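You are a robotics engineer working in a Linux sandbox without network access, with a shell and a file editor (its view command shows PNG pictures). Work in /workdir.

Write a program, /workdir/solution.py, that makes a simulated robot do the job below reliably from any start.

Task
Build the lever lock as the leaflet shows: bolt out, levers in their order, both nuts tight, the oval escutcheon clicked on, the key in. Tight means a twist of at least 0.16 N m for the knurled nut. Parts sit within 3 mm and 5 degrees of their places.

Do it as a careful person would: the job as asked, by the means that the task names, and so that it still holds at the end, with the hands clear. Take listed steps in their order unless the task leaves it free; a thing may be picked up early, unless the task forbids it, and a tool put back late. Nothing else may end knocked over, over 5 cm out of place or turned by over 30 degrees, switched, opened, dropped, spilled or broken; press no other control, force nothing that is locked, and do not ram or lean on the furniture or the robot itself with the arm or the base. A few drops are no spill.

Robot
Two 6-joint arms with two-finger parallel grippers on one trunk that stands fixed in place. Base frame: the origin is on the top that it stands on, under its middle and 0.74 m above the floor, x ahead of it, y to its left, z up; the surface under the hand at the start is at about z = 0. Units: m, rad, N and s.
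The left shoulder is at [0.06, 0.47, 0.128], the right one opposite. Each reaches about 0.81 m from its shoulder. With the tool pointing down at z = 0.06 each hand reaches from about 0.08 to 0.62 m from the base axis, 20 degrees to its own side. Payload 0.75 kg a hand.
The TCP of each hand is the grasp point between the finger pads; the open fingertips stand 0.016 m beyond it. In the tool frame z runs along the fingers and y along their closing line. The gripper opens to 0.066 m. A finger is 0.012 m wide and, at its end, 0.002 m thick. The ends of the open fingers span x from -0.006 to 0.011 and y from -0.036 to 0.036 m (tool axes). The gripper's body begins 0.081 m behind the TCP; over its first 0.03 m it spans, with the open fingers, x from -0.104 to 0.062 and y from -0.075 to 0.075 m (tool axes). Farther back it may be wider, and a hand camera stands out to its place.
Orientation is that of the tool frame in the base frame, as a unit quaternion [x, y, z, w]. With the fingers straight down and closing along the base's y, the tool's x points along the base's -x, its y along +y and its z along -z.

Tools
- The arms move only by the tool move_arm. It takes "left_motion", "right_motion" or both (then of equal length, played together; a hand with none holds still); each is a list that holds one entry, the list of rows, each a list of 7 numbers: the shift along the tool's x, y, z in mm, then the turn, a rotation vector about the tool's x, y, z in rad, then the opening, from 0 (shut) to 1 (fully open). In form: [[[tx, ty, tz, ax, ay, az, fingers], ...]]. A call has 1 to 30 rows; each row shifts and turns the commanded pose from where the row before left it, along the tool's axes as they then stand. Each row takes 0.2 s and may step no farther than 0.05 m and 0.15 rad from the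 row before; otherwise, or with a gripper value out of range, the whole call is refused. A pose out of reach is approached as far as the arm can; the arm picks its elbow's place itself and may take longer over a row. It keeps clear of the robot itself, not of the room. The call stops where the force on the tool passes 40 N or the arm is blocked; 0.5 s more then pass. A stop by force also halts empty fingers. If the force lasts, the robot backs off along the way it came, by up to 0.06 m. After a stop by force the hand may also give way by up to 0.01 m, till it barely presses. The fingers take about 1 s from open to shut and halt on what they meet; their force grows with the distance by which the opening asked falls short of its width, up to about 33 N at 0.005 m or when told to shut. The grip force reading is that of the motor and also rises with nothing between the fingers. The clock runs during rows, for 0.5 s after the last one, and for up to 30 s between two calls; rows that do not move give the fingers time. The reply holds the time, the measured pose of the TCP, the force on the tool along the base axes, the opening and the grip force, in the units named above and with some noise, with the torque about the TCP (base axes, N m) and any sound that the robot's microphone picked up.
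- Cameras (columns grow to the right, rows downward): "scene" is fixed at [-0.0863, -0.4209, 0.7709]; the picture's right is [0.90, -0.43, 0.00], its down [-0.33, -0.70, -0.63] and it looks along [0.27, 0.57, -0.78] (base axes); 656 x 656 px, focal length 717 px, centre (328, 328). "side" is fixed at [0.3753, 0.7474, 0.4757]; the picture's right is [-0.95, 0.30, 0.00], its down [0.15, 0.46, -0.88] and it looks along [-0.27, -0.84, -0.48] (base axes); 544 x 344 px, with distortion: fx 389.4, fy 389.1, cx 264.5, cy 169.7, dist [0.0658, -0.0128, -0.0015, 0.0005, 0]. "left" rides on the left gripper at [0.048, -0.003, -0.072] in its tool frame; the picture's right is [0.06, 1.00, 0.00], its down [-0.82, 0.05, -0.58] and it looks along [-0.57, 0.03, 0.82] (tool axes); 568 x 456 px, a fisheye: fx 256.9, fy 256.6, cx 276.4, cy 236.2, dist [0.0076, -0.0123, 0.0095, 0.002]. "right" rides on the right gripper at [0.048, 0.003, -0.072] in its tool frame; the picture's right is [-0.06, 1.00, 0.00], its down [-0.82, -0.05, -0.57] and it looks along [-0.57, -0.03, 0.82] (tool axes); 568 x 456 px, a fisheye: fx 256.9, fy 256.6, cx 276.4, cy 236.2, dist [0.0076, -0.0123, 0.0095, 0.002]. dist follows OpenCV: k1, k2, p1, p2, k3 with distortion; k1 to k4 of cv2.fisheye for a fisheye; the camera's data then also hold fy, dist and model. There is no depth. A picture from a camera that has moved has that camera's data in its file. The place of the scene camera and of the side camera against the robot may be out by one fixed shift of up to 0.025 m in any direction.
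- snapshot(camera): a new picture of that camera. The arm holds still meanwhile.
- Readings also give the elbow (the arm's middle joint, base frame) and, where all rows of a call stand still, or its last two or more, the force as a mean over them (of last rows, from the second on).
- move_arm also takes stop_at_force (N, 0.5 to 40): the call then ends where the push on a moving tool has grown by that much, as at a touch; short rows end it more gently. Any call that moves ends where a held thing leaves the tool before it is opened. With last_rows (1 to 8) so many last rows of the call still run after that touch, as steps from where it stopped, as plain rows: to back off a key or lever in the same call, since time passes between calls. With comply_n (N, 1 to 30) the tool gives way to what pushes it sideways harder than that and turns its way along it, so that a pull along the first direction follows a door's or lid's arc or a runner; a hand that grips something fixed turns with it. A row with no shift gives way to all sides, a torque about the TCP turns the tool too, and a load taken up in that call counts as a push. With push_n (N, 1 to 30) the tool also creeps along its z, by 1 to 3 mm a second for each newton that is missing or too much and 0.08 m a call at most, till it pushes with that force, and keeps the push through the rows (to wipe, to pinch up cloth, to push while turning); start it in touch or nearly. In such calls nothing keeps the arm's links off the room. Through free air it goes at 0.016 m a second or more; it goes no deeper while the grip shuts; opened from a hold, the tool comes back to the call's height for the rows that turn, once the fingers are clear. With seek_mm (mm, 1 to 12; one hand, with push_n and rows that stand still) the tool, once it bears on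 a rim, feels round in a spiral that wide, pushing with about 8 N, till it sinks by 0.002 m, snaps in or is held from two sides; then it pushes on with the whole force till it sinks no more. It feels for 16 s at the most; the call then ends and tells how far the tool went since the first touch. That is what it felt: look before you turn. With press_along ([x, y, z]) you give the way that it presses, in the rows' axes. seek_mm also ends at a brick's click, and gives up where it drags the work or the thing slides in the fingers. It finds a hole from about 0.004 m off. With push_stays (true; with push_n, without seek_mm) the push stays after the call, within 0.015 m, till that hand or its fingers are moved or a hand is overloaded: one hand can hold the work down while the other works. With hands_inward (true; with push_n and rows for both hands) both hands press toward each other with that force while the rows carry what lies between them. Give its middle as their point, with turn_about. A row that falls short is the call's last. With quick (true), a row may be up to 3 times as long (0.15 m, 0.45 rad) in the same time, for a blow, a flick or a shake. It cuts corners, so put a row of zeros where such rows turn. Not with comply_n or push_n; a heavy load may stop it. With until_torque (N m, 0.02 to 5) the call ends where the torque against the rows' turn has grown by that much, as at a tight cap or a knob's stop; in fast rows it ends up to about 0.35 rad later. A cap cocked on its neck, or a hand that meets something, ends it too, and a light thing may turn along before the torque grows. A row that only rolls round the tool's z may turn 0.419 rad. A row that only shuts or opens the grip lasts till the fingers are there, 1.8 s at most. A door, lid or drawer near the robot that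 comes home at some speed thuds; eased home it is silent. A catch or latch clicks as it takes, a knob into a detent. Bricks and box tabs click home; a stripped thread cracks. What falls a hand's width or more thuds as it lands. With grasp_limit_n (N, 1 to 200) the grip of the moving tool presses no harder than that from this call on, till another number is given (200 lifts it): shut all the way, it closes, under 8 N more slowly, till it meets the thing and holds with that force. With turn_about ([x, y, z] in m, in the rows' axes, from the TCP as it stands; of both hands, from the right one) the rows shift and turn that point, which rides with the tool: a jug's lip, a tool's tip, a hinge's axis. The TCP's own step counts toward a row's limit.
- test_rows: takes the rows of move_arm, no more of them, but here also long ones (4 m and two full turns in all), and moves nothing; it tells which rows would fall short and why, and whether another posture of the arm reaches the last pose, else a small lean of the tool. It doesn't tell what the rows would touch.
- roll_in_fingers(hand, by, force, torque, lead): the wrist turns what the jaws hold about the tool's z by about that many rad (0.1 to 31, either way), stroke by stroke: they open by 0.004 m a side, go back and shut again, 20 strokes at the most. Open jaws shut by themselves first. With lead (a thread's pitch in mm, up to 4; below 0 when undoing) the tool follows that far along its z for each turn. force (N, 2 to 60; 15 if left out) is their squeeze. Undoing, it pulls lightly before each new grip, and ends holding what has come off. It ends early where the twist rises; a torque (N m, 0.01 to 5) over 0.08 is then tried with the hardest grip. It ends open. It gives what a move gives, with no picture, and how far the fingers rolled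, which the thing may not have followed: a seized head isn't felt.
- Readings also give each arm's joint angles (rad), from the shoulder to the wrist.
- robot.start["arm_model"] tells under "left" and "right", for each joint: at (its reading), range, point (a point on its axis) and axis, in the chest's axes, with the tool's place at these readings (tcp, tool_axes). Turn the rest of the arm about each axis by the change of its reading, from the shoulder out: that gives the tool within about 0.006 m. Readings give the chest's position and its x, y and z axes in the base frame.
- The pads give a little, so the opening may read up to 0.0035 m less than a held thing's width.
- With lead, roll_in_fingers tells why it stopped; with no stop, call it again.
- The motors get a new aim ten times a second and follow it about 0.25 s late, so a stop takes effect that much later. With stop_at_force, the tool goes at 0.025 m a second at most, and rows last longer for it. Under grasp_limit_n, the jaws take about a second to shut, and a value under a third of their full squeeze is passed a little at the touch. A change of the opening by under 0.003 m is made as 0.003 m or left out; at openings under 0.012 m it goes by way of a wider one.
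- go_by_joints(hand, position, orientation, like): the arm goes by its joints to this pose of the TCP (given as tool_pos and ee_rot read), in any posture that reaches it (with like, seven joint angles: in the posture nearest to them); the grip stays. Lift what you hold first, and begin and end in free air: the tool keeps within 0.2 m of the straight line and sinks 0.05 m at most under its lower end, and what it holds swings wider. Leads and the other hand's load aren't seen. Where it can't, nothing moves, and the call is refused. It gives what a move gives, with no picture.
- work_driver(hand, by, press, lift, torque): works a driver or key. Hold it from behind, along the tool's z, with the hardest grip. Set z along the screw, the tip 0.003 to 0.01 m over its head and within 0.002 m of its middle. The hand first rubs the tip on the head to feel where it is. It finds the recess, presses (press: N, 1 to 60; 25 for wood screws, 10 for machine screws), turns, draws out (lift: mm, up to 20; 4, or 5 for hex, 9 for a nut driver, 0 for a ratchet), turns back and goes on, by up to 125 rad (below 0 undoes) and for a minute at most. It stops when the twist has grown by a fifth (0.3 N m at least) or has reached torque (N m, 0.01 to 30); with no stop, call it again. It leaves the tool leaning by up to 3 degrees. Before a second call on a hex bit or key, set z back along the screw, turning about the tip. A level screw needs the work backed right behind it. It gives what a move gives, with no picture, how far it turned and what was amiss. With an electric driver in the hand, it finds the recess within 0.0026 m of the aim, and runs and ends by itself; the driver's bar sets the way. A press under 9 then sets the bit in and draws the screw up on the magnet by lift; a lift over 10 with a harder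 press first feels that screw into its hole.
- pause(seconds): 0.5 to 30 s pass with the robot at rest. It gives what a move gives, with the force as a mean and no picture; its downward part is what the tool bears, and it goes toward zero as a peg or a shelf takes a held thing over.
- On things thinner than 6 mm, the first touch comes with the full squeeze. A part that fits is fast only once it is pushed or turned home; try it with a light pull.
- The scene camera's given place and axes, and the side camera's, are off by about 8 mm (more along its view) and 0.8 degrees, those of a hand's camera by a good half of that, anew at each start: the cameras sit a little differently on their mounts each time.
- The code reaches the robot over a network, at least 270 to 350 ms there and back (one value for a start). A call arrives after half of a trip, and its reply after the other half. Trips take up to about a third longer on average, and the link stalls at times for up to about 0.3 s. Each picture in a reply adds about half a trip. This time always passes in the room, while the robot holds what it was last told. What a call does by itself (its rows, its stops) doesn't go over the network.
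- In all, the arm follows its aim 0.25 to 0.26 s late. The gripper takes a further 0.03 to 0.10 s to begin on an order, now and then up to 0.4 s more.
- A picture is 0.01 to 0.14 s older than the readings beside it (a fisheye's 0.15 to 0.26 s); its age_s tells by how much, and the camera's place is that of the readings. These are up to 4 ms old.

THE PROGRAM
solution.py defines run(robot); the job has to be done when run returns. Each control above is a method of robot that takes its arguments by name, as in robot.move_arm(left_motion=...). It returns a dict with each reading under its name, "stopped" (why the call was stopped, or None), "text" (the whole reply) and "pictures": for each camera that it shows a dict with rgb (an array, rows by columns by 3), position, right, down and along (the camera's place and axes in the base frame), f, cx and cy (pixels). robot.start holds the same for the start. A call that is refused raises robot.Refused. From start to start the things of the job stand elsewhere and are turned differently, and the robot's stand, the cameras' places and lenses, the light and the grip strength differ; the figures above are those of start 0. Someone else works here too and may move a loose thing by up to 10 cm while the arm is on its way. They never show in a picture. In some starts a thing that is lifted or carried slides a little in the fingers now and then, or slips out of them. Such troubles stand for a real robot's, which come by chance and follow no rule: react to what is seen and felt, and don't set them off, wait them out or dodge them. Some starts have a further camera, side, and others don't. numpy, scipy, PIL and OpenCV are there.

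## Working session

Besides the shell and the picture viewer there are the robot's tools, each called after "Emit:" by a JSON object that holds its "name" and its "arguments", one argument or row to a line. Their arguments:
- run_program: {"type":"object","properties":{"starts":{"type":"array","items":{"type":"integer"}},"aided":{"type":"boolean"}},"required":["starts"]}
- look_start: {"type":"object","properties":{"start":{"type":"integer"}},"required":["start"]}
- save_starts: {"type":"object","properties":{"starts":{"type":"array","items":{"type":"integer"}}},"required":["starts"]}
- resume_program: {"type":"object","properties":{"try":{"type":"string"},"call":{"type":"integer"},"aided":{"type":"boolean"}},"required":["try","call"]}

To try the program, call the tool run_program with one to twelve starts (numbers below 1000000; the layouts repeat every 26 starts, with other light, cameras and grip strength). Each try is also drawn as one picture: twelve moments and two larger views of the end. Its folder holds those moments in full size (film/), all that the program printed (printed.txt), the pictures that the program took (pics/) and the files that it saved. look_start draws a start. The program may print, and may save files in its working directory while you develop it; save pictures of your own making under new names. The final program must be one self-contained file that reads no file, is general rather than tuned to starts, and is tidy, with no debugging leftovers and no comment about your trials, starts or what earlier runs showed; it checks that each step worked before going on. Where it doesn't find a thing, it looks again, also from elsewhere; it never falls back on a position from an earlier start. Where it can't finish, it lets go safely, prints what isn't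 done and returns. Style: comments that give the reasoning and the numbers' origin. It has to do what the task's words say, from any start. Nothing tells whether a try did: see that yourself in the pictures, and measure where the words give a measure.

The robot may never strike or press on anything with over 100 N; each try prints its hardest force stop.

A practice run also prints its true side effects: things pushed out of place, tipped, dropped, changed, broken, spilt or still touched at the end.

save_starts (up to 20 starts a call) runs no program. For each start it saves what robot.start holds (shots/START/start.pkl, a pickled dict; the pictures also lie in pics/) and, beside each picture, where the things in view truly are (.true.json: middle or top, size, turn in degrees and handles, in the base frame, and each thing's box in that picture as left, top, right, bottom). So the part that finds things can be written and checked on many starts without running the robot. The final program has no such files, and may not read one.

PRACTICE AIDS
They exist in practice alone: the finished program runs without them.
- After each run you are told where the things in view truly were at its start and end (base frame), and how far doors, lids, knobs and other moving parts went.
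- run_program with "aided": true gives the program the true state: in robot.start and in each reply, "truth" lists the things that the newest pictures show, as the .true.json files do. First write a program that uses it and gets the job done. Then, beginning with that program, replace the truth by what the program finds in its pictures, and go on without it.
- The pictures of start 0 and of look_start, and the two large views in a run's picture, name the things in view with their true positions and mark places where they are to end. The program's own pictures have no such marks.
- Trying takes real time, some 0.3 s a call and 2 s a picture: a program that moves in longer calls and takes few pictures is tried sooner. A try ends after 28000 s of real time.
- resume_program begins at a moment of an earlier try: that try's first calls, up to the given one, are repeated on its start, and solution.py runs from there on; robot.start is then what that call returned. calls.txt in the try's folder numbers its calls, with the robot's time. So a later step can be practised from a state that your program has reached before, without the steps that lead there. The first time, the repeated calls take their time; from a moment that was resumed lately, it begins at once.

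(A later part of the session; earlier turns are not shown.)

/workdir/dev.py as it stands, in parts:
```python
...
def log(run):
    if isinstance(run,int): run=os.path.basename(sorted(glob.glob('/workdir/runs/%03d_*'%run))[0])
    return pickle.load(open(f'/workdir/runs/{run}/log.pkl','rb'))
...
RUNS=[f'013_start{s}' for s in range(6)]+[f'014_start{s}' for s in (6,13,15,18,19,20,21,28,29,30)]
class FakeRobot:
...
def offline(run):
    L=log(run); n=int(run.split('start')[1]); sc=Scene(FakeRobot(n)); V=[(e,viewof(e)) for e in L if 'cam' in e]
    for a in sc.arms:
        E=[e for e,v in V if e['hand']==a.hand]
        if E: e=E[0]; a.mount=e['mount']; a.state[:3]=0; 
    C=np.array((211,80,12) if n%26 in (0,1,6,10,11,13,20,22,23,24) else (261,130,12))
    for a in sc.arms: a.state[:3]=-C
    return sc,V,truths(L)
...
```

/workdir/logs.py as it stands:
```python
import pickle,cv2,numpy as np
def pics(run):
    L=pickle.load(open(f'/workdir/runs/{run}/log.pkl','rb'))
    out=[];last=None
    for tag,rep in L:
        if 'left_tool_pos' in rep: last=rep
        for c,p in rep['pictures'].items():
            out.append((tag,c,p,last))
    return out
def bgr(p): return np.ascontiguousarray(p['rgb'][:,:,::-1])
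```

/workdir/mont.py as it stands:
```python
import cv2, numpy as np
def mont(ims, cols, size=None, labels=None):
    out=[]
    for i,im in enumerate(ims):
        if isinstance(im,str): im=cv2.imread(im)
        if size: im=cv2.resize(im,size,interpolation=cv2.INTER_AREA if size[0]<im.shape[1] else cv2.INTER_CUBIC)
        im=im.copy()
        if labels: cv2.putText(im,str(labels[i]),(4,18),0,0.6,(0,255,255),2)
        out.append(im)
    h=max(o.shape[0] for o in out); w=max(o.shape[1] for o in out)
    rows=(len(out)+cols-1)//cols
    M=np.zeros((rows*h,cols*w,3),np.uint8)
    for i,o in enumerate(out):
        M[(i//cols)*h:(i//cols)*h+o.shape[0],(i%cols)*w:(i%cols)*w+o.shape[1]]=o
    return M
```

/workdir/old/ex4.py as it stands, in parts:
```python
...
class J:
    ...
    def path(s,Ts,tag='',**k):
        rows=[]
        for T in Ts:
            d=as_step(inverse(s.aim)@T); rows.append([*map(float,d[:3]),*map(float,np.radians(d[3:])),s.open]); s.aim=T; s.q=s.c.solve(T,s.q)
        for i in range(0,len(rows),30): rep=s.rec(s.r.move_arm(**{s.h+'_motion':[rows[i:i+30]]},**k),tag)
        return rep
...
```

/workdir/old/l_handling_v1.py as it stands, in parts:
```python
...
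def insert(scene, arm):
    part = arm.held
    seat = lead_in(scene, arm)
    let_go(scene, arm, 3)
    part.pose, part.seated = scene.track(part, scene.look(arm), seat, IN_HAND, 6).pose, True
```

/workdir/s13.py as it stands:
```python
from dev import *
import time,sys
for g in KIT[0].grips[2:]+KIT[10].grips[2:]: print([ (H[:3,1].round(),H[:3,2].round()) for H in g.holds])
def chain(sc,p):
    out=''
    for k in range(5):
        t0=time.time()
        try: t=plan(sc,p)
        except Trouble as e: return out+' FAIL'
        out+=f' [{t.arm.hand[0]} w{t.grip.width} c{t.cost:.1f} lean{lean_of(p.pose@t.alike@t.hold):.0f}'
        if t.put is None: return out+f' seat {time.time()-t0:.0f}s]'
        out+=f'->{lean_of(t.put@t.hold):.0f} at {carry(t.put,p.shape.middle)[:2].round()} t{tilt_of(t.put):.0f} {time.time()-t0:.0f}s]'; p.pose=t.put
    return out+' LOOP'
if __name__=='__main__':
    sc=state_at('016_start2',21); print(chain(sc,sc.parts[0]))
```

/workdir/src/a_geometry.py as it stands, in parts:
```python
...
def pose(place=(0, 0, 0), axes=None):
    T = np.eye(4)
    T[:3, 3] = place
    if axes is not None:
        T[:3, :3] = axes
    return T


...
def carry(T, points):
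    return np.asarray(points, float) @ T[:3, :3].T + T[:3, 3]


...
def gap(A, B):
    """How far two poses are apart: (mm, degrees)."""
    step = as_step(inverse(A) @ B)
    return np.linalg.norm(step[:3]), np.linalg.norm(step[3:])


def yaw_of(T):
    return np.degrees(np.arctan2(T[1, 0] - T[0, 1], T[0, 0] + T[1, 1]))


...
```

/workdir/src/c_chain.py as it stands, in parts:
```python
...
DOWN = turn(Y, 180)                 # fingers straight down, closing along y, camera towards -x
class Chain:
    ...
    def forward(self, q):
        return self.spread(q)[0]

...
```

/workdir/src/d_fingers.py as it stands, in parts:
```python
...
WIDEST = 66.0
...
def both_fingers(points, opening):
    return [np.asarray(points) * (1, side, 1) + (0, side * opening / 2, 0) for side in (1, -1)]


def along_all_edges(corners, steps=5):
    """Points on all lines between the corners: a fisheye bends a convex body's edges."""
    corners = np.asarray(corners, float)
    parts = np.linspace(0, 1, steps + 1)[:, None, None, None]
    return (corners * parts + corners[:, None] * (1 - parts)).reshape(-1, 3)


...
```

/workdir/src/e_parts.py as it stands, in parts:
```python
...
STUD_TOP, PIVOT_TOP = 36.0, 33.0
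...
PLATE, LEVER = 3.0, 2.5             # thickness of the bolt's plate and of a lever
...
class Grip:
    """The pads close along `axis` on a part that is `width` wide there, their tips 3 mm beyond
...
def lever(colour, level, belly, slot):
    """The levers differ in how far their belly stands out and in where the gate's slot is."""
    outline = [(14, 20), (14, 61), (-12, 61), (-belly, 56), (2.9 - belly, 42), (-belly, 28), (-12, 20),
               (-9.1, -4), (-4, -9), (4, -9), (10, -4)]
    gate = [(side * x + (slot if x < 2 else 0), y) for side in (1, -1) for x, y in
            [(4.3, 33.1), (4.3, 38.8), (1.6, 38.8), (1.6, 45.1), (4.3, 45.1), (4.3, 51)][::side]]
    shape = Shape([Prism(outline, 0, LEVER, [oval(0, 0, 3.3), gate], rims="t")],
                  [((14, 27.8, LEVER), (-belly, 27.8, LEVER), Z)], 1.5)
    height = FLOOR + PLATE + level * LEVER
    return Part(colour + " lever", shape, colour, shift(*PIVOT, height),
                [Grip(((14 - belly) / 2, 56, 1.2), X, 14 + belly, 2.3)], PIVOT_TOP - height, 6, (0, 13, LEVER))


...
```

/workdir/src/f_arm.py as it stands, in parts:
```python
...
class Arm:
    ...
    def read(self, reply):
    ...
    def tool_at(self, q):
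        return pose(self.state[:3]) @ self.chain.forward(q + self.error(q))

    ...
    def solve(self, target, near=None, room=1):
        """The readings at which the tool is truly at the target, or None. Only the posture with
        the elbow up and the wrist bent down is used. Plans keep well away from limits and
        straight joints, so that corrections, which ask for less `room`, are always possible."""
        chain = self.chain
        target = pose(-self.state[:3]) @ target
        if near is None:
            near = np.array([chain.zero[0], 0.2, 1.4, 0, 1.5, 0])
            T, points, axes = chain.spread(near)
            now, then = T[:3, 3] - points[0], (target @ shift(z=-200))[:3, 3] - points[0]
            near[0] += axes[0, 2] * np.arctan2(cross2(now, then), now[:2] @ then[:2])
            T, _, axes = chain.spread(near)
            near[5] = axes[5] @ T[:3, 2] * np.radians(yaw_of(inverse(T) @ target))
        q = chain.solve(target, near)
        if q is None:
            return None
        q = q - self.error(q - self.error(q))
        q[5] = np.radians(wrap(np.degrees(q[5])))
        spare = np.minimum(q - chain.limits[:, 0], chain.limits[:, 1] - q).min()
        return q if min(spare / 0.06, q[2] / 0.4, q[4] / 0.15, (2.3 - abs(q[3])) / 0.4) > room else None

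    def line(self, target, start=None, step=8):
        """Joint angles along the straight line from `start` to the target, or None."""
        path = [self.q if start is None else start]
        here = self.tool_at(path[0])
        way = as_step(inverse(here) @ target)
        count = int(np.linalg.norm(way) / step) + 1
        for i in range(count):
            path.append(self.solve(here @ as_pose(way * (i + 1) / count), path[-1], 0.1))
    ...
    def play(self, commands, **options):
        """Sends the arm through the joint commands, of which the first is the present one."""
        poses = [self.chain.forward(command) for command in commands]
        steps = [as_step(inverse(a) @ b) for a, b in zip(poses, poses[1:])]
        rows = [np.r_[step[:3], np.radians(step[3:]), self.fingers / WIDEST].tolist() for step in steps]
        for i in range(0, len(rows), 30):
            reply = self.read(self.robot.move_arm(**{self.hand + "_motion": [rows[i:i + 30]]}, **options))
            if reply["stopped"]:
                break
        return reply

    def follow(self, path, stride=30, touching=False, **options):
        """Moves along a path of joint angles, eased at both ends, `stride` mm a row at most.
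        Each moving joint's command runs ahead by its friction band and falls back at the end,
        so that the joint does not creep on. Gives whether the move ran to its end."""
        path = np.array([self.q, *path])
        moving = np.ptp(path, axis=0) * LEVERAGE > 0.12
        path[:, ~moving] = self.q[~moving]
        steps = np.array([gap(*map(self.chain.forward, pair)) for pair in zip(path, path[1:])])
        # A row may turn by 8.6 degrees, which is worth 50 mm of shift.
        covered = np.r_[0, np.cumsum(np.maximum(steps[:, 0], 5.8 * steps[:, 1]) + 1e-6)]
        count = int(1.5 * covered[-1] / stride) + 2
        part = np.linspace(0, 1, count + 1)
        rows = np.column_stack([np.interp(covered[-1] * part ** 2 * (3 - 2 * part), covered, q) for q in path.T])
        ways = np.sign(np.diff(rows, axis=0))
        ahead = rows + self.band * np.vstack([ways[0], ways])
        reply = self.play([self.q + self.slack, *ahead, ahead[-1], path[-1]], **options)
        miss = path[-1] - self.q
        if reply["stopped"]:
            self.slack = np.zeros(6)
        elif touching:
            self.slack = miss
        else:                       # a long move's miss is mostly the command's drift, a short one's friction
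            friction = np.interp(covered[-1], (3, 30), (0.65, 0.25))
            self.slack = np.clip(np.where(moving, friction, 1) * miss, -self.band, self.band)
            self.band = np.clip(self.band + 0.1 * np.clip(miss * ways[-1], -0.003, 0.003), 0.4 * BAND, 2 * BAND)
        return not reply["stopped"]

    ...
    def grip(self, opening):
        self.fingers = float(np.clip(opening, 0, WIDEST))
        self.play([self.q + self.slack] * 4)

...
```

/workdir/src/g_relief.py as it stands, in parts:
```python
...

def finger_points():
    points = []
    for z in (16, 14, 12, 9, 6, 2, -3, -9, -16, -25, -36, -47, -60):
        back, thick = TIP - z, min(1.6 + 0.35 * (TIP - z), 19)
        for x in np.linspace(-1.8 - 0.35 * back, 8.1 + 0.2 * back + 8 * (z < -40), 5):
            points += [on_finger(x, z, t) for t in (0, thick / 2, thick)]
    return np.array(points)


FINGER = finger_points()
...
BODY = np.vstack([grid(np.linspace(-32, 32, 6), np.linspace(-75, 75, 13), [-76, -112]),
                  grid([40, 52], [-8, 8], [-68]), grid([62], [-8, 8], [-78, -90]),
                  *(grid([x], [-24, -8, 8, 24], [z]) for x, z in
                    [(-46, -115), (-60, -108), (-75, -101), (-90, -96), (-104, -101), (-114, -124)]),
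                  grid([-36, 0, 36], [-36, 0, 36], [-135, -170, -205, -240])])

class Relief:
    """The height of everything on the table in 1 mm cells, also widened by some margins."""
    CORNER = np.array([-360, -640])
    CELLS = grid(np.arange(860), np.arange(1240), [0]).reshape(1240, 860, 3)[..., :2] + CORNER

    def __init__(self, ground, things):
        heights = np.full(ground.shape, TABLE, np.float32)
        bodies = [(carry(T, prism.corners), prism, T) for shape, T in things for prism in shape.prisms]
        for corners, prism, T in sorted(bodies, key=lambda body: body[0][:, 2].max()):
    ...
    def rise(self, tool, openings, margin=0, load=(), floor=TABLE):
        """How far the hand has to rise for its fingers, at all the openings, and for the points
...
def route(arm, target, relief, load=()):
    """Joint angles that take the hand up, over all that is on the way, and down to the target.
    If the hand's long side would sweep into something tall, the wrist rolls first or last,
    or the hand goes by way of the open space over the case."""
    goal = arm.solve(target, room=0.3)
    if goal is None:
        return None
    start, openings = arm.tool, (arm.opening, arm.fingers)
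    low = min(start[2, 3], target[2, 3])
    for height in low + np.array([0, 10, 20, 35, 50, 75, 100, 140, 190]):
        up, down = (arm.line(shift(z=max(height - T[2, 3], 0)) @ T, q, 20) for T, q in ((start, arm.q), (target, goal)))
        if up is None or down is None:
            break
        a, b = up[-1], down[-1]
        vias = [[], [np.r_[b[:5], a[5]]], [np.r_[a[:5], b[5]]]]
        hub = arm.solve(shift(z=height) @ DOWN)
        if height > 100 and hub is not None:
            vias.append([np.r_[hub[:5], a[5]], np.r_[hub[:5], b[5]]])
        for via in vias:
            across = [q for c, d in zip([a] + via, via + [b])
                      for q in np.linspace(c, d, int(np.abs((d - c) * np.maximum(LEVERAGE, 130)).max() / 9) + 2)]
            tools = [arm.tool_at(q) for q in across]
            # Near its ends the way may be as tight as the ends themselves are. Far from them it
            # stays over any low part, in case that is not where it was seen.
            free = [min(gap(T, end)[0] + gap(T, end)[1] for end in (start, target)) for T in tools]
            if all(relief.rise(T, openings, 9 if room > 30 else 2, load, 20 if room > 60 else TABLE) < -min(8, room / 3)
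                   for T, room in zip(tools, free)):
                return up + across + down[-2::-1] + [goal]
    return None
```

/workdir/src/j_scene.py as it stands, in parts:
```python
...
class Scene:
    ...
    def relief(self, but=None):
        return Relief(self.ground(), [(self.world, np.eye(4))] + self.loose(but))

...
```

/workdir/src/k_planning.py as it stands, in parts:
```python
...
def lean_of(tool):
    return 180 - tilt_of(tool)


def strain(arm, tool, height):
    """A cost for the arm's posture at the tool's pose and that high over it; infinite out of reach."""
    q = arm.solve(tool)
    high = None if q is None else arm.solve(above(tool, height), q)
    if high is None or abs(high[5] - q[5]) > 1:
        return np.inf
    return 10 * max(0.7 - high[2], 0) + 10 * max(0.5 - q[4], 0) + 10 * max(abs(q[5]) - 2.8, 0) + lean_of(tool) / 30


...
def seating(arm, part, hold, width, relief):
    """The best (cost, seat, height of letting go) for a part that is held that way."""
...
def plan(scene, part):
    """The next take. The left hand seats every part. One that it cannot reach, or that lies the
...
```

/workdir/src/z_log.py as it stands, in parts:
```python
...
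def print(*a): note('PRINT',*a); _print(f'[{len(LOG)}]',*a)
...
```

View /workdir/v/a.png

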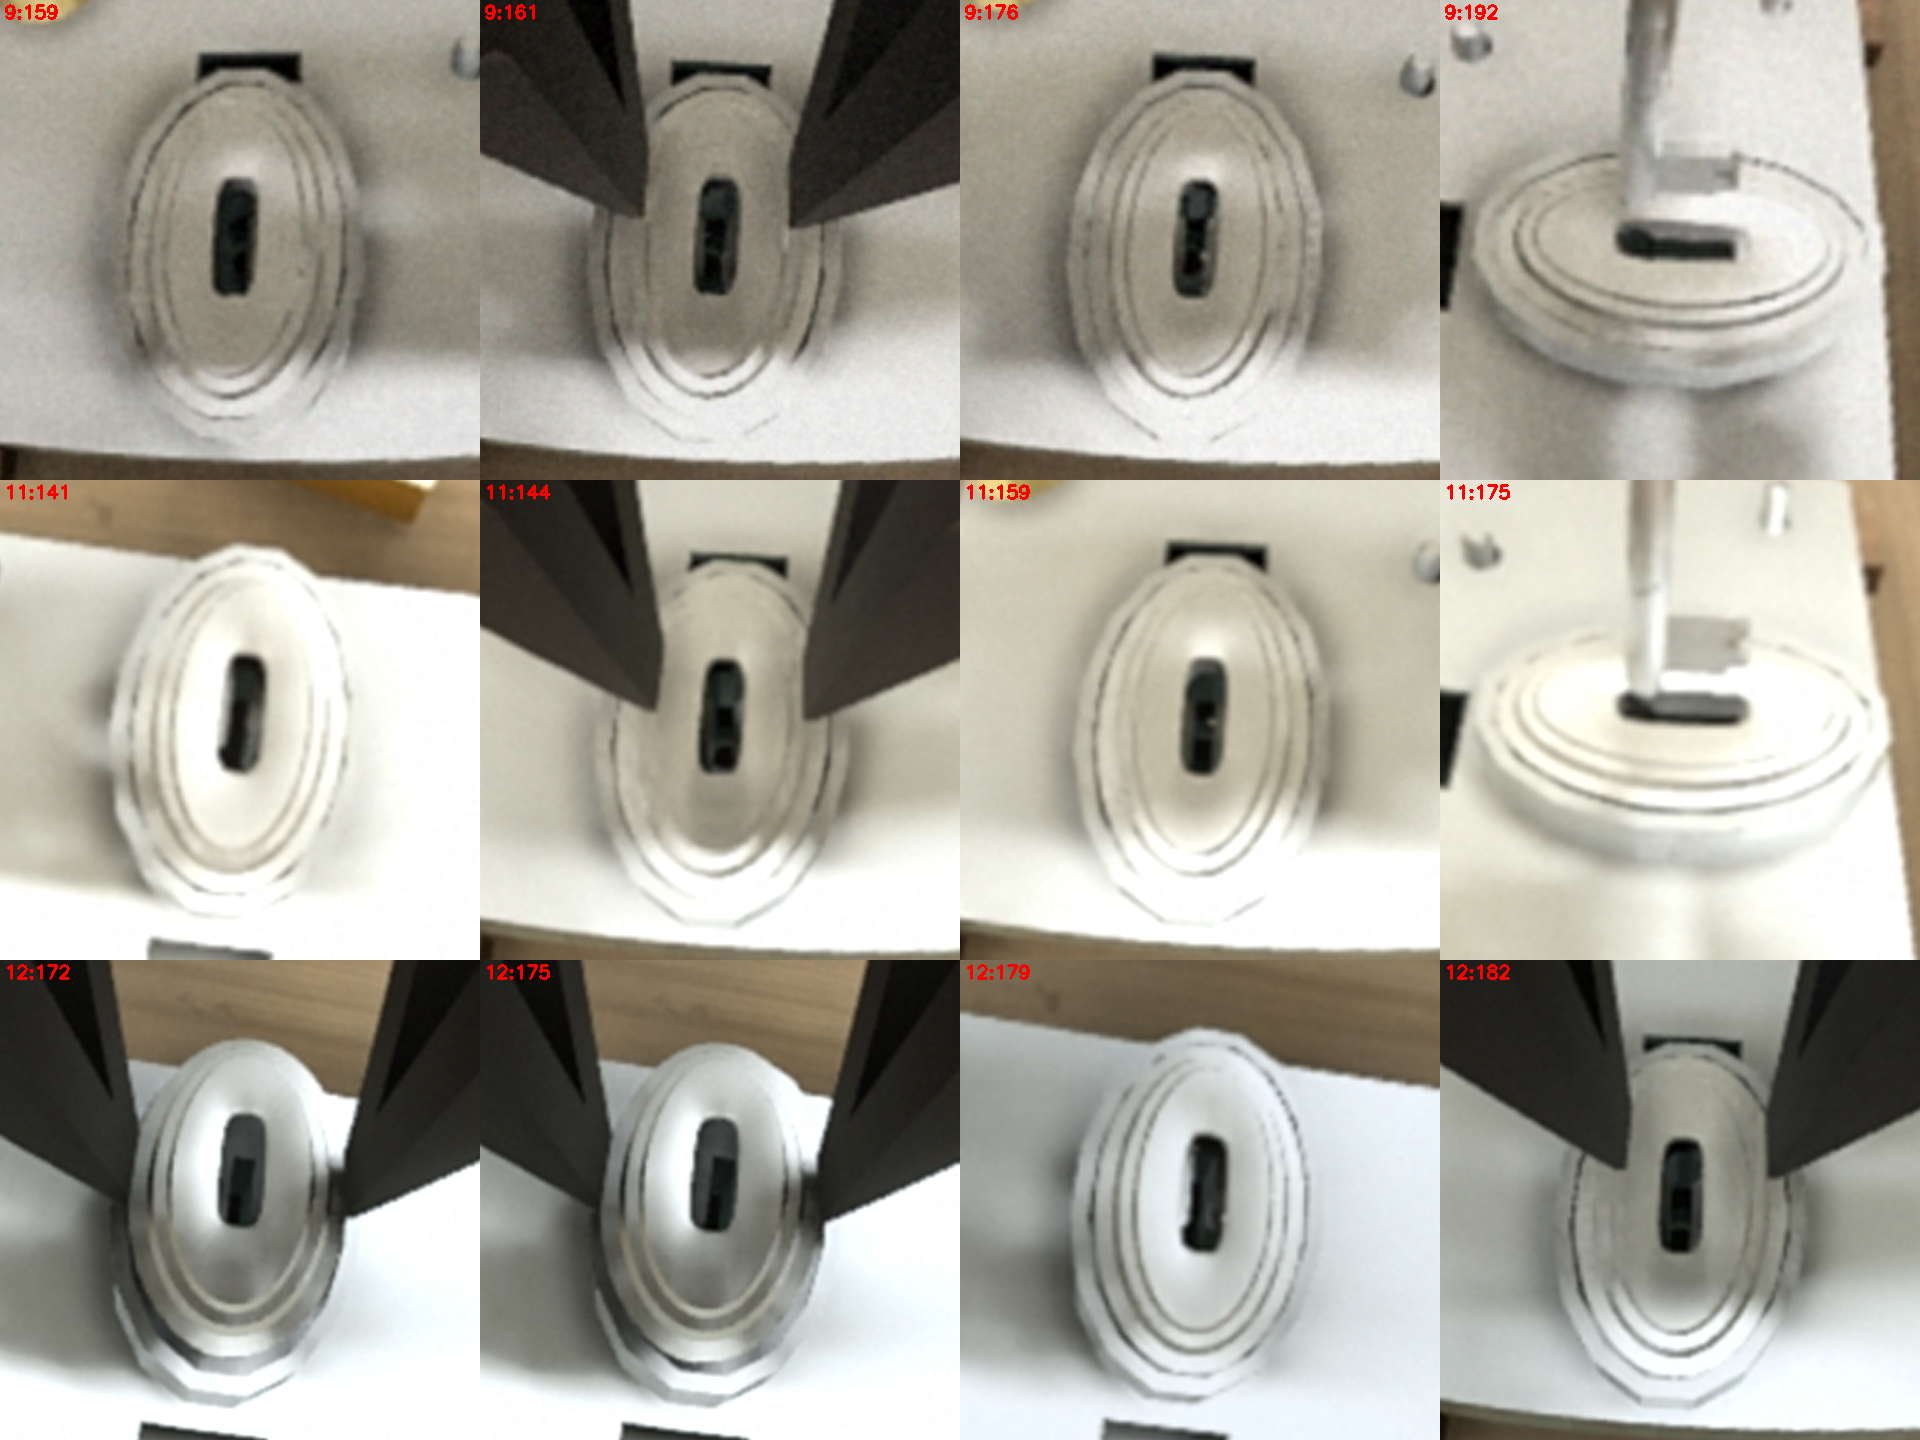

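```bash
cd /workdir && for r in 016_start4 017_start3 017_start4; do echo "## $r"; grep -B4 -A22 "left the tool" runs/$r/notes.txt | grep -v "world" | cut -c1-170; done | head -90
```

```text
## 016_start4
[29] move 35.2 miss [ 0.33 -0.18 -1.77] 0.17deg F [-0.9, 0.1, 0.1] open 42.9
[30]   hand spring comb 0.92 n135  d [-0.03  0.01  0.04  0.    0.03 -0.04] seat [104.31 225.58  39.61 -34.37   1.47 173.1 ] | err [ 3.4 -0.2  1.4] yaw 179.4 tilt 22.5/1
[30] -- set_down
[31] STOPPED move_arm stopped in row 6 (left hand): the held thing left the tool; the commanded pose is now the measured one
[31] move 184.8 miss [ 46.99 176.17  32.48] 23.34deg F [-1.0, 0.5, -0.2] open 16.0
[31] PRINT Trouble: the left hand was stopped on its way
[31] -- put_away
[32] grip 20.0 -> 20.0 0.0
[33] move 5.0 miss [ 0.28 -0.35 -2.4 ] 0.14deg F [0.5, -0.7, -1.4] open 20.0
[33] -- put_away
[33] -- find
[34] move 13.4 miss [-1.5   1.74  0.91] 0.19deg F [-0.9, 0.5, 0.0] open 65.9
[35]   examine spring comb at [144. 216.  -2.] 1 [(0.95, 0), (0.94, 0), (0.57, 4), (0.57, 117)] | err [ 0.7  0.9 -0.4] yaw 0.3 tilt 0.3/0
[35] inspect spring comb True [141.7 209.9  -2.4] y0 t0
[35] take left 8.7 lean 0 [ -5.75   0.    29.   180.    -0.    -0.  ] 60 None 0.1s
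[35] -- pick
[37] move 16.0 miss [-0.38 -0.08 -1.94] 0.27deg F [-0.9, -0.3, -0.8] open 60.0
[38]   track spring comb 0.61 n164 d [-0.66 -0.1   0.89 -0.03  0.65  0.45] | err [0.2 0.8 0.5] yaw 0.7 tilt 0.7/0
[38]   rating 0.56
[39] move 29.5 miss [ 0.66 -0.15  0.74] 0.27deg F [-1.2, -0.3, 0.5] open 60.0
[40]   track spring comb 0.61 n167 d [ 0.11 -0.    0.14 -0.05  0.97 -0.16] | err [0.4 0.8 0.6] yaw 0.6 tilt 1.0/0
[41] move 12.6 miss [-0.01 -0.06  0.65] 0.23deg F [-0.6, 0.2, -0.6] open 60.0
[42] grip 0 -> 42.9 33.2
## 017_start3
[398] move 20.0 miss [-0.6   1.07 -4.13] 0.45deg F [-1.5, 2.7, -2.7] open 25.5
[399]   hand bolt 0.77 n140  d [ 0.08 -0.09 -0.42 -0.28 -1.09  0.32] seat [  66.41 -208.12   17.6    -0.65    0.05    0.33] | err [-0.9 -0.3  4. ] yaw 0.3 tilt 0.7/0
[399] -- lead_in
[400] STOPPED move_arm stopped in row 8 (left hand): the held thing left the tool; the commanded pose is now the measured one
[400] move 219.1 miss [ 46.31 -96.99   8.11] 1.21deg F [1.9, -1.0, 0.0] open 0.0
[400] PRINT Trouble: the left hand was stopped on its way
[400] -- put_away
[401] grip 4.0 -> 3.9 0.0
[402] move 5.0 miss [ 0.48 -0.3  -1.19] 0.13deg F [1.3, -0.7, 0.3] open 3.9
[402] -- put_away
[402] -- find
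[403] move 48.9 miss [ 0.01 -1.47 -2.13] 0.26deg F [1.6, -2.0, 0.1] open 65.5
[404]   examine bolt at [ 69. -41.   8.] 1 [(-0.04, 89), (-0.1, 90), (-0.13, 89), (-0.15, 0)] | err [-32.1 145.6   8.8] yaw -178.3 tilt 89.6/0
[406] move 10.5 miss [ 0.98  0.41 -0.71] 0.44deg F [2.1, -3.0, -0.2] open 65.5
[407]   examine bolt at [ 69. -41.   8.] 2 [(0.03, 89), (-0.09, 89), (-0.1, 90), (-0.11, 90)] | err [-43.5  64.8   9.8] yaw -78.4 tilt 90.0/0
[407] inspect bolt False [ 68.5 -79.6  14.2] y0 t1
[408] move 90.3 miss [-0.43 -0.17 -0.58] 0.51deg F [0.8, -1.7, 1.2] open 65.5
[410] move 10.8 miss [ 0.59 -0.52 -0.06] 0.14deg F [2.4, -2.3, 1.1] open 65.5
[413] move 15.5 miss [-1.34  0.94 -0.39] 0.12deg F [-1.1, 0.9, -0.7] open 65.5
[414]   examine bolt at [ 90. -90.   6.] 3 [(1.16, 0), (1.16, 0), (1.14, 0), (0.96, 1)] | err [-0.9  1.7  0. ] yaw -0.6 tilt 0.6/0
[414] search bolt [  85.1 -131.3   13. ] y-2 t0
## 017_start4
[832] move 12.1 miss [-0.48 -0.65 -0.66] 0.29deg F [-0.5, -0.7, -0.4] open 31.8
[833]   hand red lever 0.89 n179  d [ 0.   -0.02  0.04 -0.08  0.04  0.01] seat [ 45.8  154.1   36.55   0.22   0.04  -0.34] | err [-1.5  1.1  0.9] yaw -0.3 tilt 0.2/0
[833] -- set_down
[834] STOPPED move_arm stopped in row 10 (left hand): the held thing left the tool; the commanded pose is now the measured one
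[834] move 157.6 miss [-1.23  5.71  5.71] 0.69deg F [0.2, 0.4, -0.5] open 0.0
[834] PRINT Trouble: the left hand was stopped on its way
[834] -- put_away
[835] grip 4.0 -> 4.0 0.1
[836] move 39.0 miss [-1.17  0.7  -1.76] 0.24deg F [1.7, -1.9, -1.2] open 4.0
[836] -- put_away
[836] -- find
[837] move 25.3 miss [-0.13  1.34  0.82] 0.33deg F [-0.9, 0.9, -0.3] open 65.9
[838]   examine red lever at [ 88. -14.   3.] 1 [(-0.24, 0), (-0.28, 0), (-0.32, 0)] | err [ -8.5 -32.6   0.6] yaw -10.7 tilt 0.2/0
[839] move 13.8 miss [ 0.96 -0.74 -1.23] 0.47deg F [0.8, -1.9, -0.4] open 65.9
[840]   examine red lever at [ 88. -14.   3.] 2 [(-0.26, 0), (-0.3, 0), (-0.33, 0)] | err [ -7.8 -33.    0.3] yaw -8.9 tilt 0.1/0
[840] inspect red lever False [85.9 -1.2  1.4] y-1 t0
[841] move 88.9 miss [-2.08 -0.34 -0.51] 0.37deg F [1.0, 0.1, 0.7] open 65.9
[844] move 9.7 miss [ 1.66  0.17 -2.92] 0.25deg F [1.9, -2.9, 0.6] open 65.9
[847] move 15.0 miss [-0.79  1.05  2.31] 0.26deg F [-2.0, 1.4, -1.4] open 65.9
[848]   examine red lever at [86. 38.  6.] 3 [(1.32, 0), (1.32, 0), (1.32, 0)] | err [-1.8  2.1  0.8] yaw -0.0 tilt 0.2/0
[848] search red lever [84.2 52.1  1.8] y-2 t0
```

```bash
cd /workdir && cp -r src old/src_ctx_1220 && python3 - <<'E'
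import re
def sub(f,a,b,n=1):
    s=open('src/'+f).read(); assert s.count(a)>=1,(f,a); s=s.replace(a,b) if n==0 else s.replace(a,b,n); open('src/'+f,'w').write(s)
g=open('src/g_relief.py').read()
i,j=g.index('def finger_points'),g.index('class Relief')
hand=g[i:j]
open('src/g_relief.py','w').write(g[:i]+g[j:])
sub('d_fingers.py','def along_all_edges',hand.rstrip()+'''
# What the robot keeps away from its own shoulder, whose two round steps are (radius, height).
# These are the sizes at which test_rows begins to refuse a pose.
GUARDED = np.vstack([*both_fingers(FINGER, WIDEST), BODY[BODY[:, 0] > -80]])
SHOULDER = [(113, 77), (90, 134)]


def along_all_edges''')
sub('f_arm.py','''        spare = np.minimum(q - chain.limits[:, 0], chain.limits[:, 1] - q).min()
        return q if min(spare / 0.06, q[2] / 0.4, q[4] / 0.15, (2.3 - abs(q[3])) / 0.4) > room else None
''','''        spare = np.minimum(q - chain.limits[:, 0], chain.limits[:, 1] - q).min()
        spares = spare / 0.06, q[2] / 0.4, q[4] / 0.15, (2.3 - abs(q[3])) / 0.4, self.clearance(q) / 10
        return q if min(spares) > room else None

    def clearance(self, q):
        """How many mm the hand is from its own shoulder, as the robot reckons it."""
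        points = carry(self.chain.forward(q), GUARDED)
        out = np.linalg.norm(points[:, :2] - self.chain.points[0, :2], axis=1)
        return min(np.maximum(out - radius, points[:, 2] - height).min() for radius, height in SHOULDER)
''')
sub('f_arm.py','''            if reply["stopped"]:
                break
        return reply
''','''            if reply["stopped"] or "out of reach" in reply["text"]:
                return False
        return True
''')
sub('f_arm.py','''"""Sends the arm through the joint commands, of which the first is the present one."""''','''"""Sends the arm through the joint commands, of which the first is the present one.
        Gives whether they ran to their end."""''')
sub('f_arm.py','''        reply = self.play([self.q + self.slack, *ahead, ahead[-1], path[-1]], **options)
        miss = path[-1] - self.q
        if reply["stopped"]:''','''        done = self.play([self.q + self.slack, *ahead, ahead[-1], path[-1]], **options)
        miss = path[-1] - self.q
        if not done:''')
sub('f_arm.py','''        return not reply["stopped"]''','''        return done''')
sub('g_relief.py','''            tools = [arm.tool_at(q) for q in across]''','''            tools = [arm.tool_at(q) for q in across]
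            if min(map(arm.clearance, across)) < min(arm.clearance(a), arm.clearance(b), 20) - 1:
                continue''')
sub('k_planning.py','''    return 10 * max(0.7 - high[2], 0) + 10 * max(0.5 - q[4], 0) + 10 * max(abs(q[5]) - 2.8, 0) + lean_of(tool) / 30''',
'''    tight = 0.7 - high[2], 0.5 - q[4], abs(q[5]) - 2.8, (22 - arm.clearance(q)) / 40
    return 10 * np.maximum(tight, 0).sum() + lean_of(tool) / 30''')
sub('e_parts.py','''[Grip(((14 - belly) / 2, 56, 1.2), X, 14 + belly, 2.3)], PIVOT_TOP - height, 6, (0, 13, LEVER))''',
'''[Grip(((14 - belly) / 2, 57.5, 1.2), X, 14 + belly, 2.3, (0, -10, 10, -20, 20, -30, 30))],
                PIVOT_TOP - height, 6, (0, 13, LEVER))''')
E
cat > t.py <<'E'
from s13 import *
for run in RUNS:
    sc,V,TR=offline(run); sc.leaflet,P=pickle.load(open('v/%s.pkl'%run,'rb'))
    for p,T in zip(sc.parts,P): p.pose=T
    out=run+': '
    for p in sc.parts[:9]:
        if p.pose is None: continue
        if p.name in('green lever','blue lever','purple lever','ward block','red lever'):
            try:
                t=plan(sc,p); tool=p.pose@t.alike@t.hold
                out+=f' {p.name[:4]} c{t.cost:.1f} l{lean_of(tool):.0f} cl{t.arm.clearance(t.arm.solve(tool)):.0f}'+(' put' if t.put is not None else f' d{seating(t.arm,p,t.hold,t.grip.width,sc.relief(p))[2]:.1f}')+';'
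            except Trouble: out+=f' {p.name[:4]} FAIL;'
        p.pose=p.seat
    print(out,flush=True)
E
python3 t.py
```

```text
[(array([-1.,  0.,  0.]), array([ 0.,  0., -1.])), (array([ 1., -0.,  0.]), array([-0., -0., -1.]))]
[(array([0., 0., 1.]), array([-1.,  0., -0.])), (array([-0., -0., -1.]), array([-1.,  0., -0.])), (array([-0., -0.,  1.]), array([ 1., -0., -0.])), (array([ 0.,  0., -1.]), array([ 1., -0., -0.]))]
[(array([0., 0., 1.]), array([-1.,  0., -0.])), (array([-0., -0., -1.]), array([-1.,  0., -0.]))]
013_start0:  ward c7.4 l0 cl180 d0.0; red  c7.4 l0 cl115 d3.1; blue c8.0 l20 cl20 d3.6; gree FAIL; purp c7.0 l0 cl66 d2.1;
013_start1:  ward c7.3 l0 cl238 d0.0; red  c7.1 l0 cl115 d3.1; blue c7.7 l20 cl20 d3.6; gree FAIL; purp c6.8 l0 cl66 d2.1;
013_start2:  ward c7.7 l0 cl225 d0.0; red  c7.6 l0 cl118 d3.1; blue c7.3 l0 cl24 d2.1; gree FAIL; purp c7.3 l0 cl61 d2.1;
013_start3:  ward c7.2 l0 cl142 d0.0; red  c7.2 l0 cl118 d3.1; blue c6.9 l0 cl24 d2.1; gree FAIL; purp c6.9 l0 cl61 d2.1;
013_start4:  ward c1.3 l24 cl26 put; red  c7.3 l0 cl118 d3.1; blue c7.0 l0 cl23 d2.1; gree FAIL; purp c7.0 l0 cl61 d2.1;
013_start5:  ward c0.5 l0 cl368 put; red  c7.2 l0 cl118 d3.1; blue c6.8 l0 cl24 d2.1; gree FAIL; purp c6.8 l0 cl61 d2.1;
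014_start6:  ward c7.7 l0 cl188 d0.0; red  c7.6 l0 cl115 d3.1; blue c8.2 l20 cl20 d3.6; gree FAIL; purp c7.3 l0 cl66 d2.1;
014_start13:  ward FAIL; red  c7.4 l0 cl115 d3.1; blue c8.0 l20 cl20 d3.6; gree FAIL; purp c7.1 l0 cl66 d2.1;
014_start15:  ward c1.1 l18 cl28 put; red  c6.8 l0 cl118 d3.1; blue c6.5 l0 cl23 d2.1; gree FAIL; purp c6.5 l0 cl60 d2.1;
014_start18:  ward c7.2 l0 cl200 d0.0; red  c7.3 l0 cl114 d3.1; blue c8.7 l10 cl25 d2.9; gree FAIL; purp c8.5 l0 cl59 d2.1;
014_start19:  ward c6.9 l0 cl198 d0.0; red  c7.0 l0 cl118 d3.1; blue c6.6 l0 cl25 d2.1; gree FAIL; purp c6.6 l0 cl61 d2.1;
014_start20:  ward c8.1 l22 cl134 d0.0; red  c7.0 l0 cl114 d3.1; blue c7.7 l20 cl20 d3.6; gree FAIL; purp c6.7 l0 cl66 d2.1;
014_start21:  ward c10.9 l24 cl363 d0.0; red  c7.6 l0 cl118 d3.1; blue c7.3 l0 cl23 d2.1; gree FAIL; purp c7.3 l0 cl61 d2.1;
014_start28:  ward c7.1 l0 cl225 d0.0; red  c7.2 l0 cl118 d3.1; blue c6.9 l0 cl23 d2.1; gree FAIL; purp c6.9 l0 cl61 d2.1;
014_start29:  ward c6.5 l0 cl143 d0.0; red  c6.5 l0 cl114 d3.1; blue c8.0 l10 cl25 d2.9; gree FAIL; purp c6.2 l0 cl59 d2.1;
014_start30:  ward c1.3 l24 cl26 put; red  c7.1 l0 cl118 d3.1; blue c6.7 l0 cl23 d2.1; gree FAIL; purp c6.7 l0 cl61 d2.1;
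```

```bash
cd /workdir && cat > t.py <<'E'
from s13 import *
for run in ('013_start0','013_start2'):
    sc,V,TR=offline(run); sc.leaflet,P=pickle.load(open('v/%s.pkl'%run,'rb'))
    for p,T in zip(sc.parts,P): p.pose=T
    print(run,[(p.name[:5],p.pose[:3,3].round(),round(yaw_of(p.pose))) for p in sc.parts[3:9]],sc.left.state[:3])
    p=sc.parts[7]; a=sc.left
    for q in sc.parts[:7]: q.pose=q.seat
    R=sc.relief(p)
    for y in (57.5,40,20,0):
      out=f'y={y}: '
      for pitch in (0,-20,20,-40,40):
        g=Grip((0,y,1.2),X,28,2.3,(pitch,))
        for H in g.holds:
            tool=p.pose@H; q=a.solve(tool,room=-100)
            out+=f' p{pitch} '+('None' if q is None else f'cl{a.clearance(q):.0f}/{q[2]:.1f},{q[4]:.1f} r{R.rise(tool,(28,44),1):.1f};')
      print(out)
E
python3 t.py | tail -10; grep -n "out of reach" -o runs/017_start13/printed.txt | head -2; python3 - <<'E'
import sys; sys.path.insert(0,'/workdir')
import os; os.chdir('/workdir')
from dev import *
L=log('017_start13')
for n in (466,467,468,469):
    t=L[n-1]['rep']['text']; print(n,L[n-1]['kind'],[l for l in t.split('\n') if 'reach' in l or 'left_tool' in l or 'left_open' in l])
E
```

```text
013_start0 [('red l', array([ 69., 120.,  11.]), 0), ('white', array([-81., 120.,  11.]), 0), ('blue ', array([ -6., 225.,  11.]), 0), ('black', array([ 69., 226.,  11.]), 0), ('green', array([-81., 226.,  10.]), 0), ('purpl', array([ -6., 120.,  11.]), 0)] [-211.  -80.  -12.]
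y=57.5:  p0 cl-20/2.8,1.0 r53.5; p0 cl-15/2.8,0.9 r-8.5; p-20 cl-39/2.9,0.9 r91.9; p-20 cl-37/2.9,0.9 r88.7; p20 cl-10/2.6,1.1 r-7.0; p20 cl-6/2.6,1.1 r-7.0; p-40 cl-65/3.0,1.2 r125.4; p-40 cl-61/3.0,1.2 r120.6; p40 cl-6/2.5,1.3 r-6.1; p40 cl-6/2.4,1.3 r-6.1;
y=40:  p0 cl-6/2.7,0.9 r48.5; p0 cl-3/2.7,0.9 r-8.5; p-20 cl-30/2.9,0.8 r92.0; p-20 cl-23/2.9,0.8 r34.6; p20 cl7/2.6,1.1 r-7.0; p20 cl11/2.6,1.1 r-7.0; p-40 cl-49/3.0,1.1 r138.8; p-40 cl-44/3.0,1.1 r112.8; p40 cl11/2.4,1.4 r-6.1; p40 cl11/2.4,1.3 r-6.1;
y=20:  p0 cl4/2.7,0.9 r25.5; p0 cl7/2.7,0.9 r-8.5; p-20 cl-30/2.9,0.7 r92.0; p-20 cl-8/2.9,0.7 r-7.0; p20 cl27/2.5,1.1 r-7.0; p20 cl29/2.5,1.1 r-7.0; p-40 cl-43/3.0,0.9 r144.0; p-40 cl-33/3.0,0.9 r85.2; p40 cl30/2.3,1.4 r-6.1; p40 cl30/2.3,1.4 r-6.1;
y=0:  p0 cl8/2.6,0.9 r-8.5; p0 cl24/2.6,0.9 r-8.5; p-20 cl-21/2.8,0.7 r92.0; p-20 cl5/2.8,0.6 r-7.0; p20 cl47/2.4,1.1 r-7.0; p20 cl46/2.4,1.1 r-7.0; p-40 cl-35/3.0,0.8 r144.0; p-40 cl-28/3.0,0.8 r43.4; p40 cl50/2.3,1.4 r-6.1; p40 cl50/2.2,1.4 r-6.1;
013_start2 [('red l', array([ 69., 120.,  11.]), 0), ('white', array([-81., 120.,  11.]), 0), ('blue ', array([ -6., 225.,  11.]), 0), ('black', array([ 69., 226.,  10.]), 0), ('green', array([-81., 226.,  11.]), 0), ('purpl', array([ -6., 120.,  11.]), 0)] [-261. -130.  -12.]
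y=57.5:  p0 cl-27/2.8,0.9 r73.0; p0 cl-25/2.8,0.9 r73.0; p-20 cl-38/2.8,1.0 r90.4; p-20 cl-36/2.8,1.0 r88.2; p20 cl-23/2.7,1.1 r-7.5; p20 cl-22/2.7,1.1 r-7.5; p-40 cl-45/2.8,1.1 r116.4; p-40 cl-44/2.8,1.1 r112.4; p40 cl-18/2.5,1.3 r-6.5; p40 cl-16/2.5,1.3 r-6.5;
y=40:  p0 cl-21/2.7,0.9 r-9.0; p0 cl-21/2.7,0.9 r-9.0; p-20 cl-38/2.8,0.9 r90.4; p-20 cl-36/2.8,0.9 r88.2; p20 cl-14/2.6,1.1 r-7.5; p20 cl-13/2.6,1.1 r-7.5; p-40 cl-46/2.8,1.1 r116.4; p-40 cl-45/2.8,1.1 r112.4; p40 cl-6/2.5,1.3 r-6.5; p40 cl-4/2.5,1.3 r-6.5;
y=20:  p0 cl-16/2.7,0.9 r-9.0; p0 cl-10/2.7,0.9 r-9.0; p-20 cl-36/2.8,0.9 r56.6; p-20 cl-32/2.8,0.9 r54.4; p20 cl-1/2.6,1.1 r-7.5; p20 cl2/2.6,1.1 r-7.5; p-40 cl-44/2.9,1.0 r116.4; p-40 cl-43/2.9,1.1 r112.4; p40 cl10/2.4,1.3 r-6.5; p40 cl10/2.4,1.3 r-6.5;
y=0:  p0 cl-2/2.7,0.9 r-9.0; p0 cl4/2.7,0.9 r-9.0; p-20 cl-22/2.8,0.8 r-7.5; p-20 cl-18/2.8,0.8 r-7.5; p20 cl13/2.5,1.1 r-7.5; p20 cl14/2.5,1.1 r-7.5; p-40 cl-37/2.9,1.0 r116.4; p-40 cl-33/2.9,1.0 r84.8; p40 cl25/2.4,1.3 r-6.5; p40 cl25/2.4,1.3 r-6.5;
466 move_arm ['left_tool_pos: [0.1221, 0.352, 0.0543]', 'left_opening: 0.0449', "left hand out of reach, approached as far as the arm can: row 2 (row 2: the arm would meet the robot's body; short by 0.004 m and 0.0 rad)"]
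467 snapshot []
468 move_arm ['left_tool_pos: [0.1223, 0.3521, 0.0542]', 'left_opening: 0.0449', "left hand out of reach, approached as far as the arm can: row 3 (row 3: the arm would meet the robot's body; short by 0.004 m and 0.0 rad)"]
469 move_arm ['left_tool_pos: [0.1222, 0.3523, 0.054]', 'left_opening: 0.0449', "left hand out of reach, approached as far as the arm can: row 3 (row 3: the arm would meet the robot's body; short by 0.003 m and 0.0 rad)"]
```

```bash
cd /workdir && cat ex/probe.py; cat > t.py <<'E'
from dev import *
import re
rows=[]
for run in sorted(glob.glob('runs/01[67]_*')):
    run=os.path.basename(run); L=log(run); sc=Scene(FakeRobot(int(run.split('start')[1]))); a=sc.left; last=None
    for n,e in enumerate(L):
        t=e['rep']['text']
        if "would meet the robot's body" in t and 'left hand out' in t:
            a.read(e['rep']); T=a.chain.forward(a.q)
            if last is not None and gap(last,T)[0]<8: continue
            last=T; out=[]
            for op in (66,a.opening):
                pts=carry(T,np.vstack([*both_fingers(FINGER,op),BODY[BODY[:,0]>-80]])); r=np.linalg.norm(pts[:,:2]-a.chain.points[0,:2],axis=1)
                out.append([np.maximum(r-R,pts[:,2]-H).min().round(0) for R,H in SHOULDER])
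            print(run,n+1,e['tag'][:6],T[:3,3].round(),'yaw',round(yaw_of(T@DOWN)),'lean',round(lean_of(T)),'open',round(a.opening),np.array(out).ravel(),re.findall(r'short by ([\d.]+)',t))
E
python3 t.py | head -50
```

```text
def work(robot):
    rng=np.random.default_rng(1); out=[]
    arm=Arm(robot,'left'); arm.state[:3]=0
    arm.reach(downward(340,330,140))
    S=np.array([60,470,0.])
    for k in range(700):
        az=rng.uniform(-100,20); z=rng.choice([0,15,30,60,100,150]); yaw=rng.uniform(-180,180)
        lean=rng.choice([0,0,15,30,45]); la=rng.uniform(0,360)
        R=turn(turn(Z,la)[:3,0],lean)@turn(Z,yaw)@DOWN; d=turn(Z,az)[:3,0]
        poses=[pose(S+d*r+z*Z)@R for r in 310-8*np.arange(28)]
        q=arm.solve(poses[0],room=0.3)
        if q is None: continue
        here=arm.chain.forward(arm.q+arm.slack)
        allp=[here,arm.chain.forward((arm.q+q)/2)]+poses
        steps=[as_step(inverse(a)@b) for a,b in zip(allp,allp[1:])]
        rows=[np.r_[s[:3],np.radians(s[3:]),1].tolist() for s in steps]
        try: rep=robot.test_rows(left_motion=[rows])
        except robot.Refused as e: print(e); continue
        out.append((poses,rep['text']))
        if k<3: print(rep['text'][:700])
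    pickle.dump(out,open('probe.pkl','wb'))
017_start1 362 green  [137. 364.  88.] yaw 87 lean 1 open 45 [-3. -3.  1.  1.] ['0.007']
017_start1 375 green  [133. 363.  79.] yaw 87 lean 2 open 45 [-6. -6. -3. -3.] ['0.007']
017_start13 54 ward b [ 43. 336.  77.] yaw -116 lean 1 open 52 [3. 7. 4. 7.] ['0.005']
017_start13 120 ward b [ 53. 325.  76.] yaw -36 lean 17 open 38 [-3. -7.  4.  4.] ['0.004']
017_start13 465 green  [122. 352.  55.] yaw -84 lean 4 open 45 [-5. -8. -4. -8.] ['0.007']
017_start2 632 green  [189. 384.  86.] yaw 88 lean 3 open 66 [5. 3. 5. 3.] ['0.004']
017_start21 828 green  [178. 382.  87.] yaw 93 lean 3 open 66 [5. 1. 5. 1.] ['0.003']
017_start3 642 green  [182. 380.  85.] yaw 87 lean 0 open 66 [5. 1. 5. 1.] ['0.005']
017_start3 672 green  [187. 390.  85.] yaw -76 lean 1 open 45 [5. 3. 9. 8.] ['0.005']
017_start3 677 green  [185. 392.  77.] yaw -78 lean 2 open 45 [-0. -1.  4.  5.] ['0.003']
017_start3 683 green  [183. 377.  86.] yaw -94 lean 1 open 45 [ 4.  1. 11. 10.] ['0.007']
017_start3 685 green  [182. 381.  77.] yaw -94 lean 1 open 45 [-1. -2.  5.  4.] ['0.017']
017_start3 694 green  [183. 376.  86.] yaw -93 lean 1 open 45 [ 5.  1. 11. 10.] ['0.006']
017_start3 696 green  [183. 382.  77.] yaw -93 lean 1 open 45 [-1. -2.  5.  5.] ['0.017']
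017_start3 706 green  [184. 378.  89.] yaw -94 lean 0 open 45 [ 5.  2. 10.  8.] ['0.005']
017_start3 708 green  [183. 384.  80.] yaw -94 lean 1 open 45 [-1. -4.  6.  5.] ['0.017']
017_start4 91 ward b [ 98. 331.  73.] yaw -168 lean 4 open 66 [-8. -3. -8. -3.] ['0.001']
017_start4 96 ward b [100. 322.  76.] yaw -142 lean 7 open 66 [-2. -5. -2. -5.] ['0.001']
017_start4 117 ward b [ 98. 326.  38.] yaw -55 lean 16 open 66 [ 3. -1.  3. -1.] ['0.004']
017_start8 822 green  [199. 402.  87.] yaw 87 lean 2 open 45 [ 5.  3. 12. 13.] ['0.013']
017_start8 824 green  [196. 405.  77.] yaw 87 lean 2 open 45 [-2. -2.  4.  5.] ['0.012']
017_start8 833 green  [186. 392.  86.] yaw 86 lean 3 open 45 [ 0. -1.  7.  5.] ['0.007']
017_start8 856 green  [189. 392.  95.] yaw 86 lean 3 open 66 [6. 2. 6. 2.] ['0.006']
017_start8 860 green  [189. 400.  85.] yaw 86 lean 3 open 45 [-1. -3.  6.  4.] ['0.019']
```

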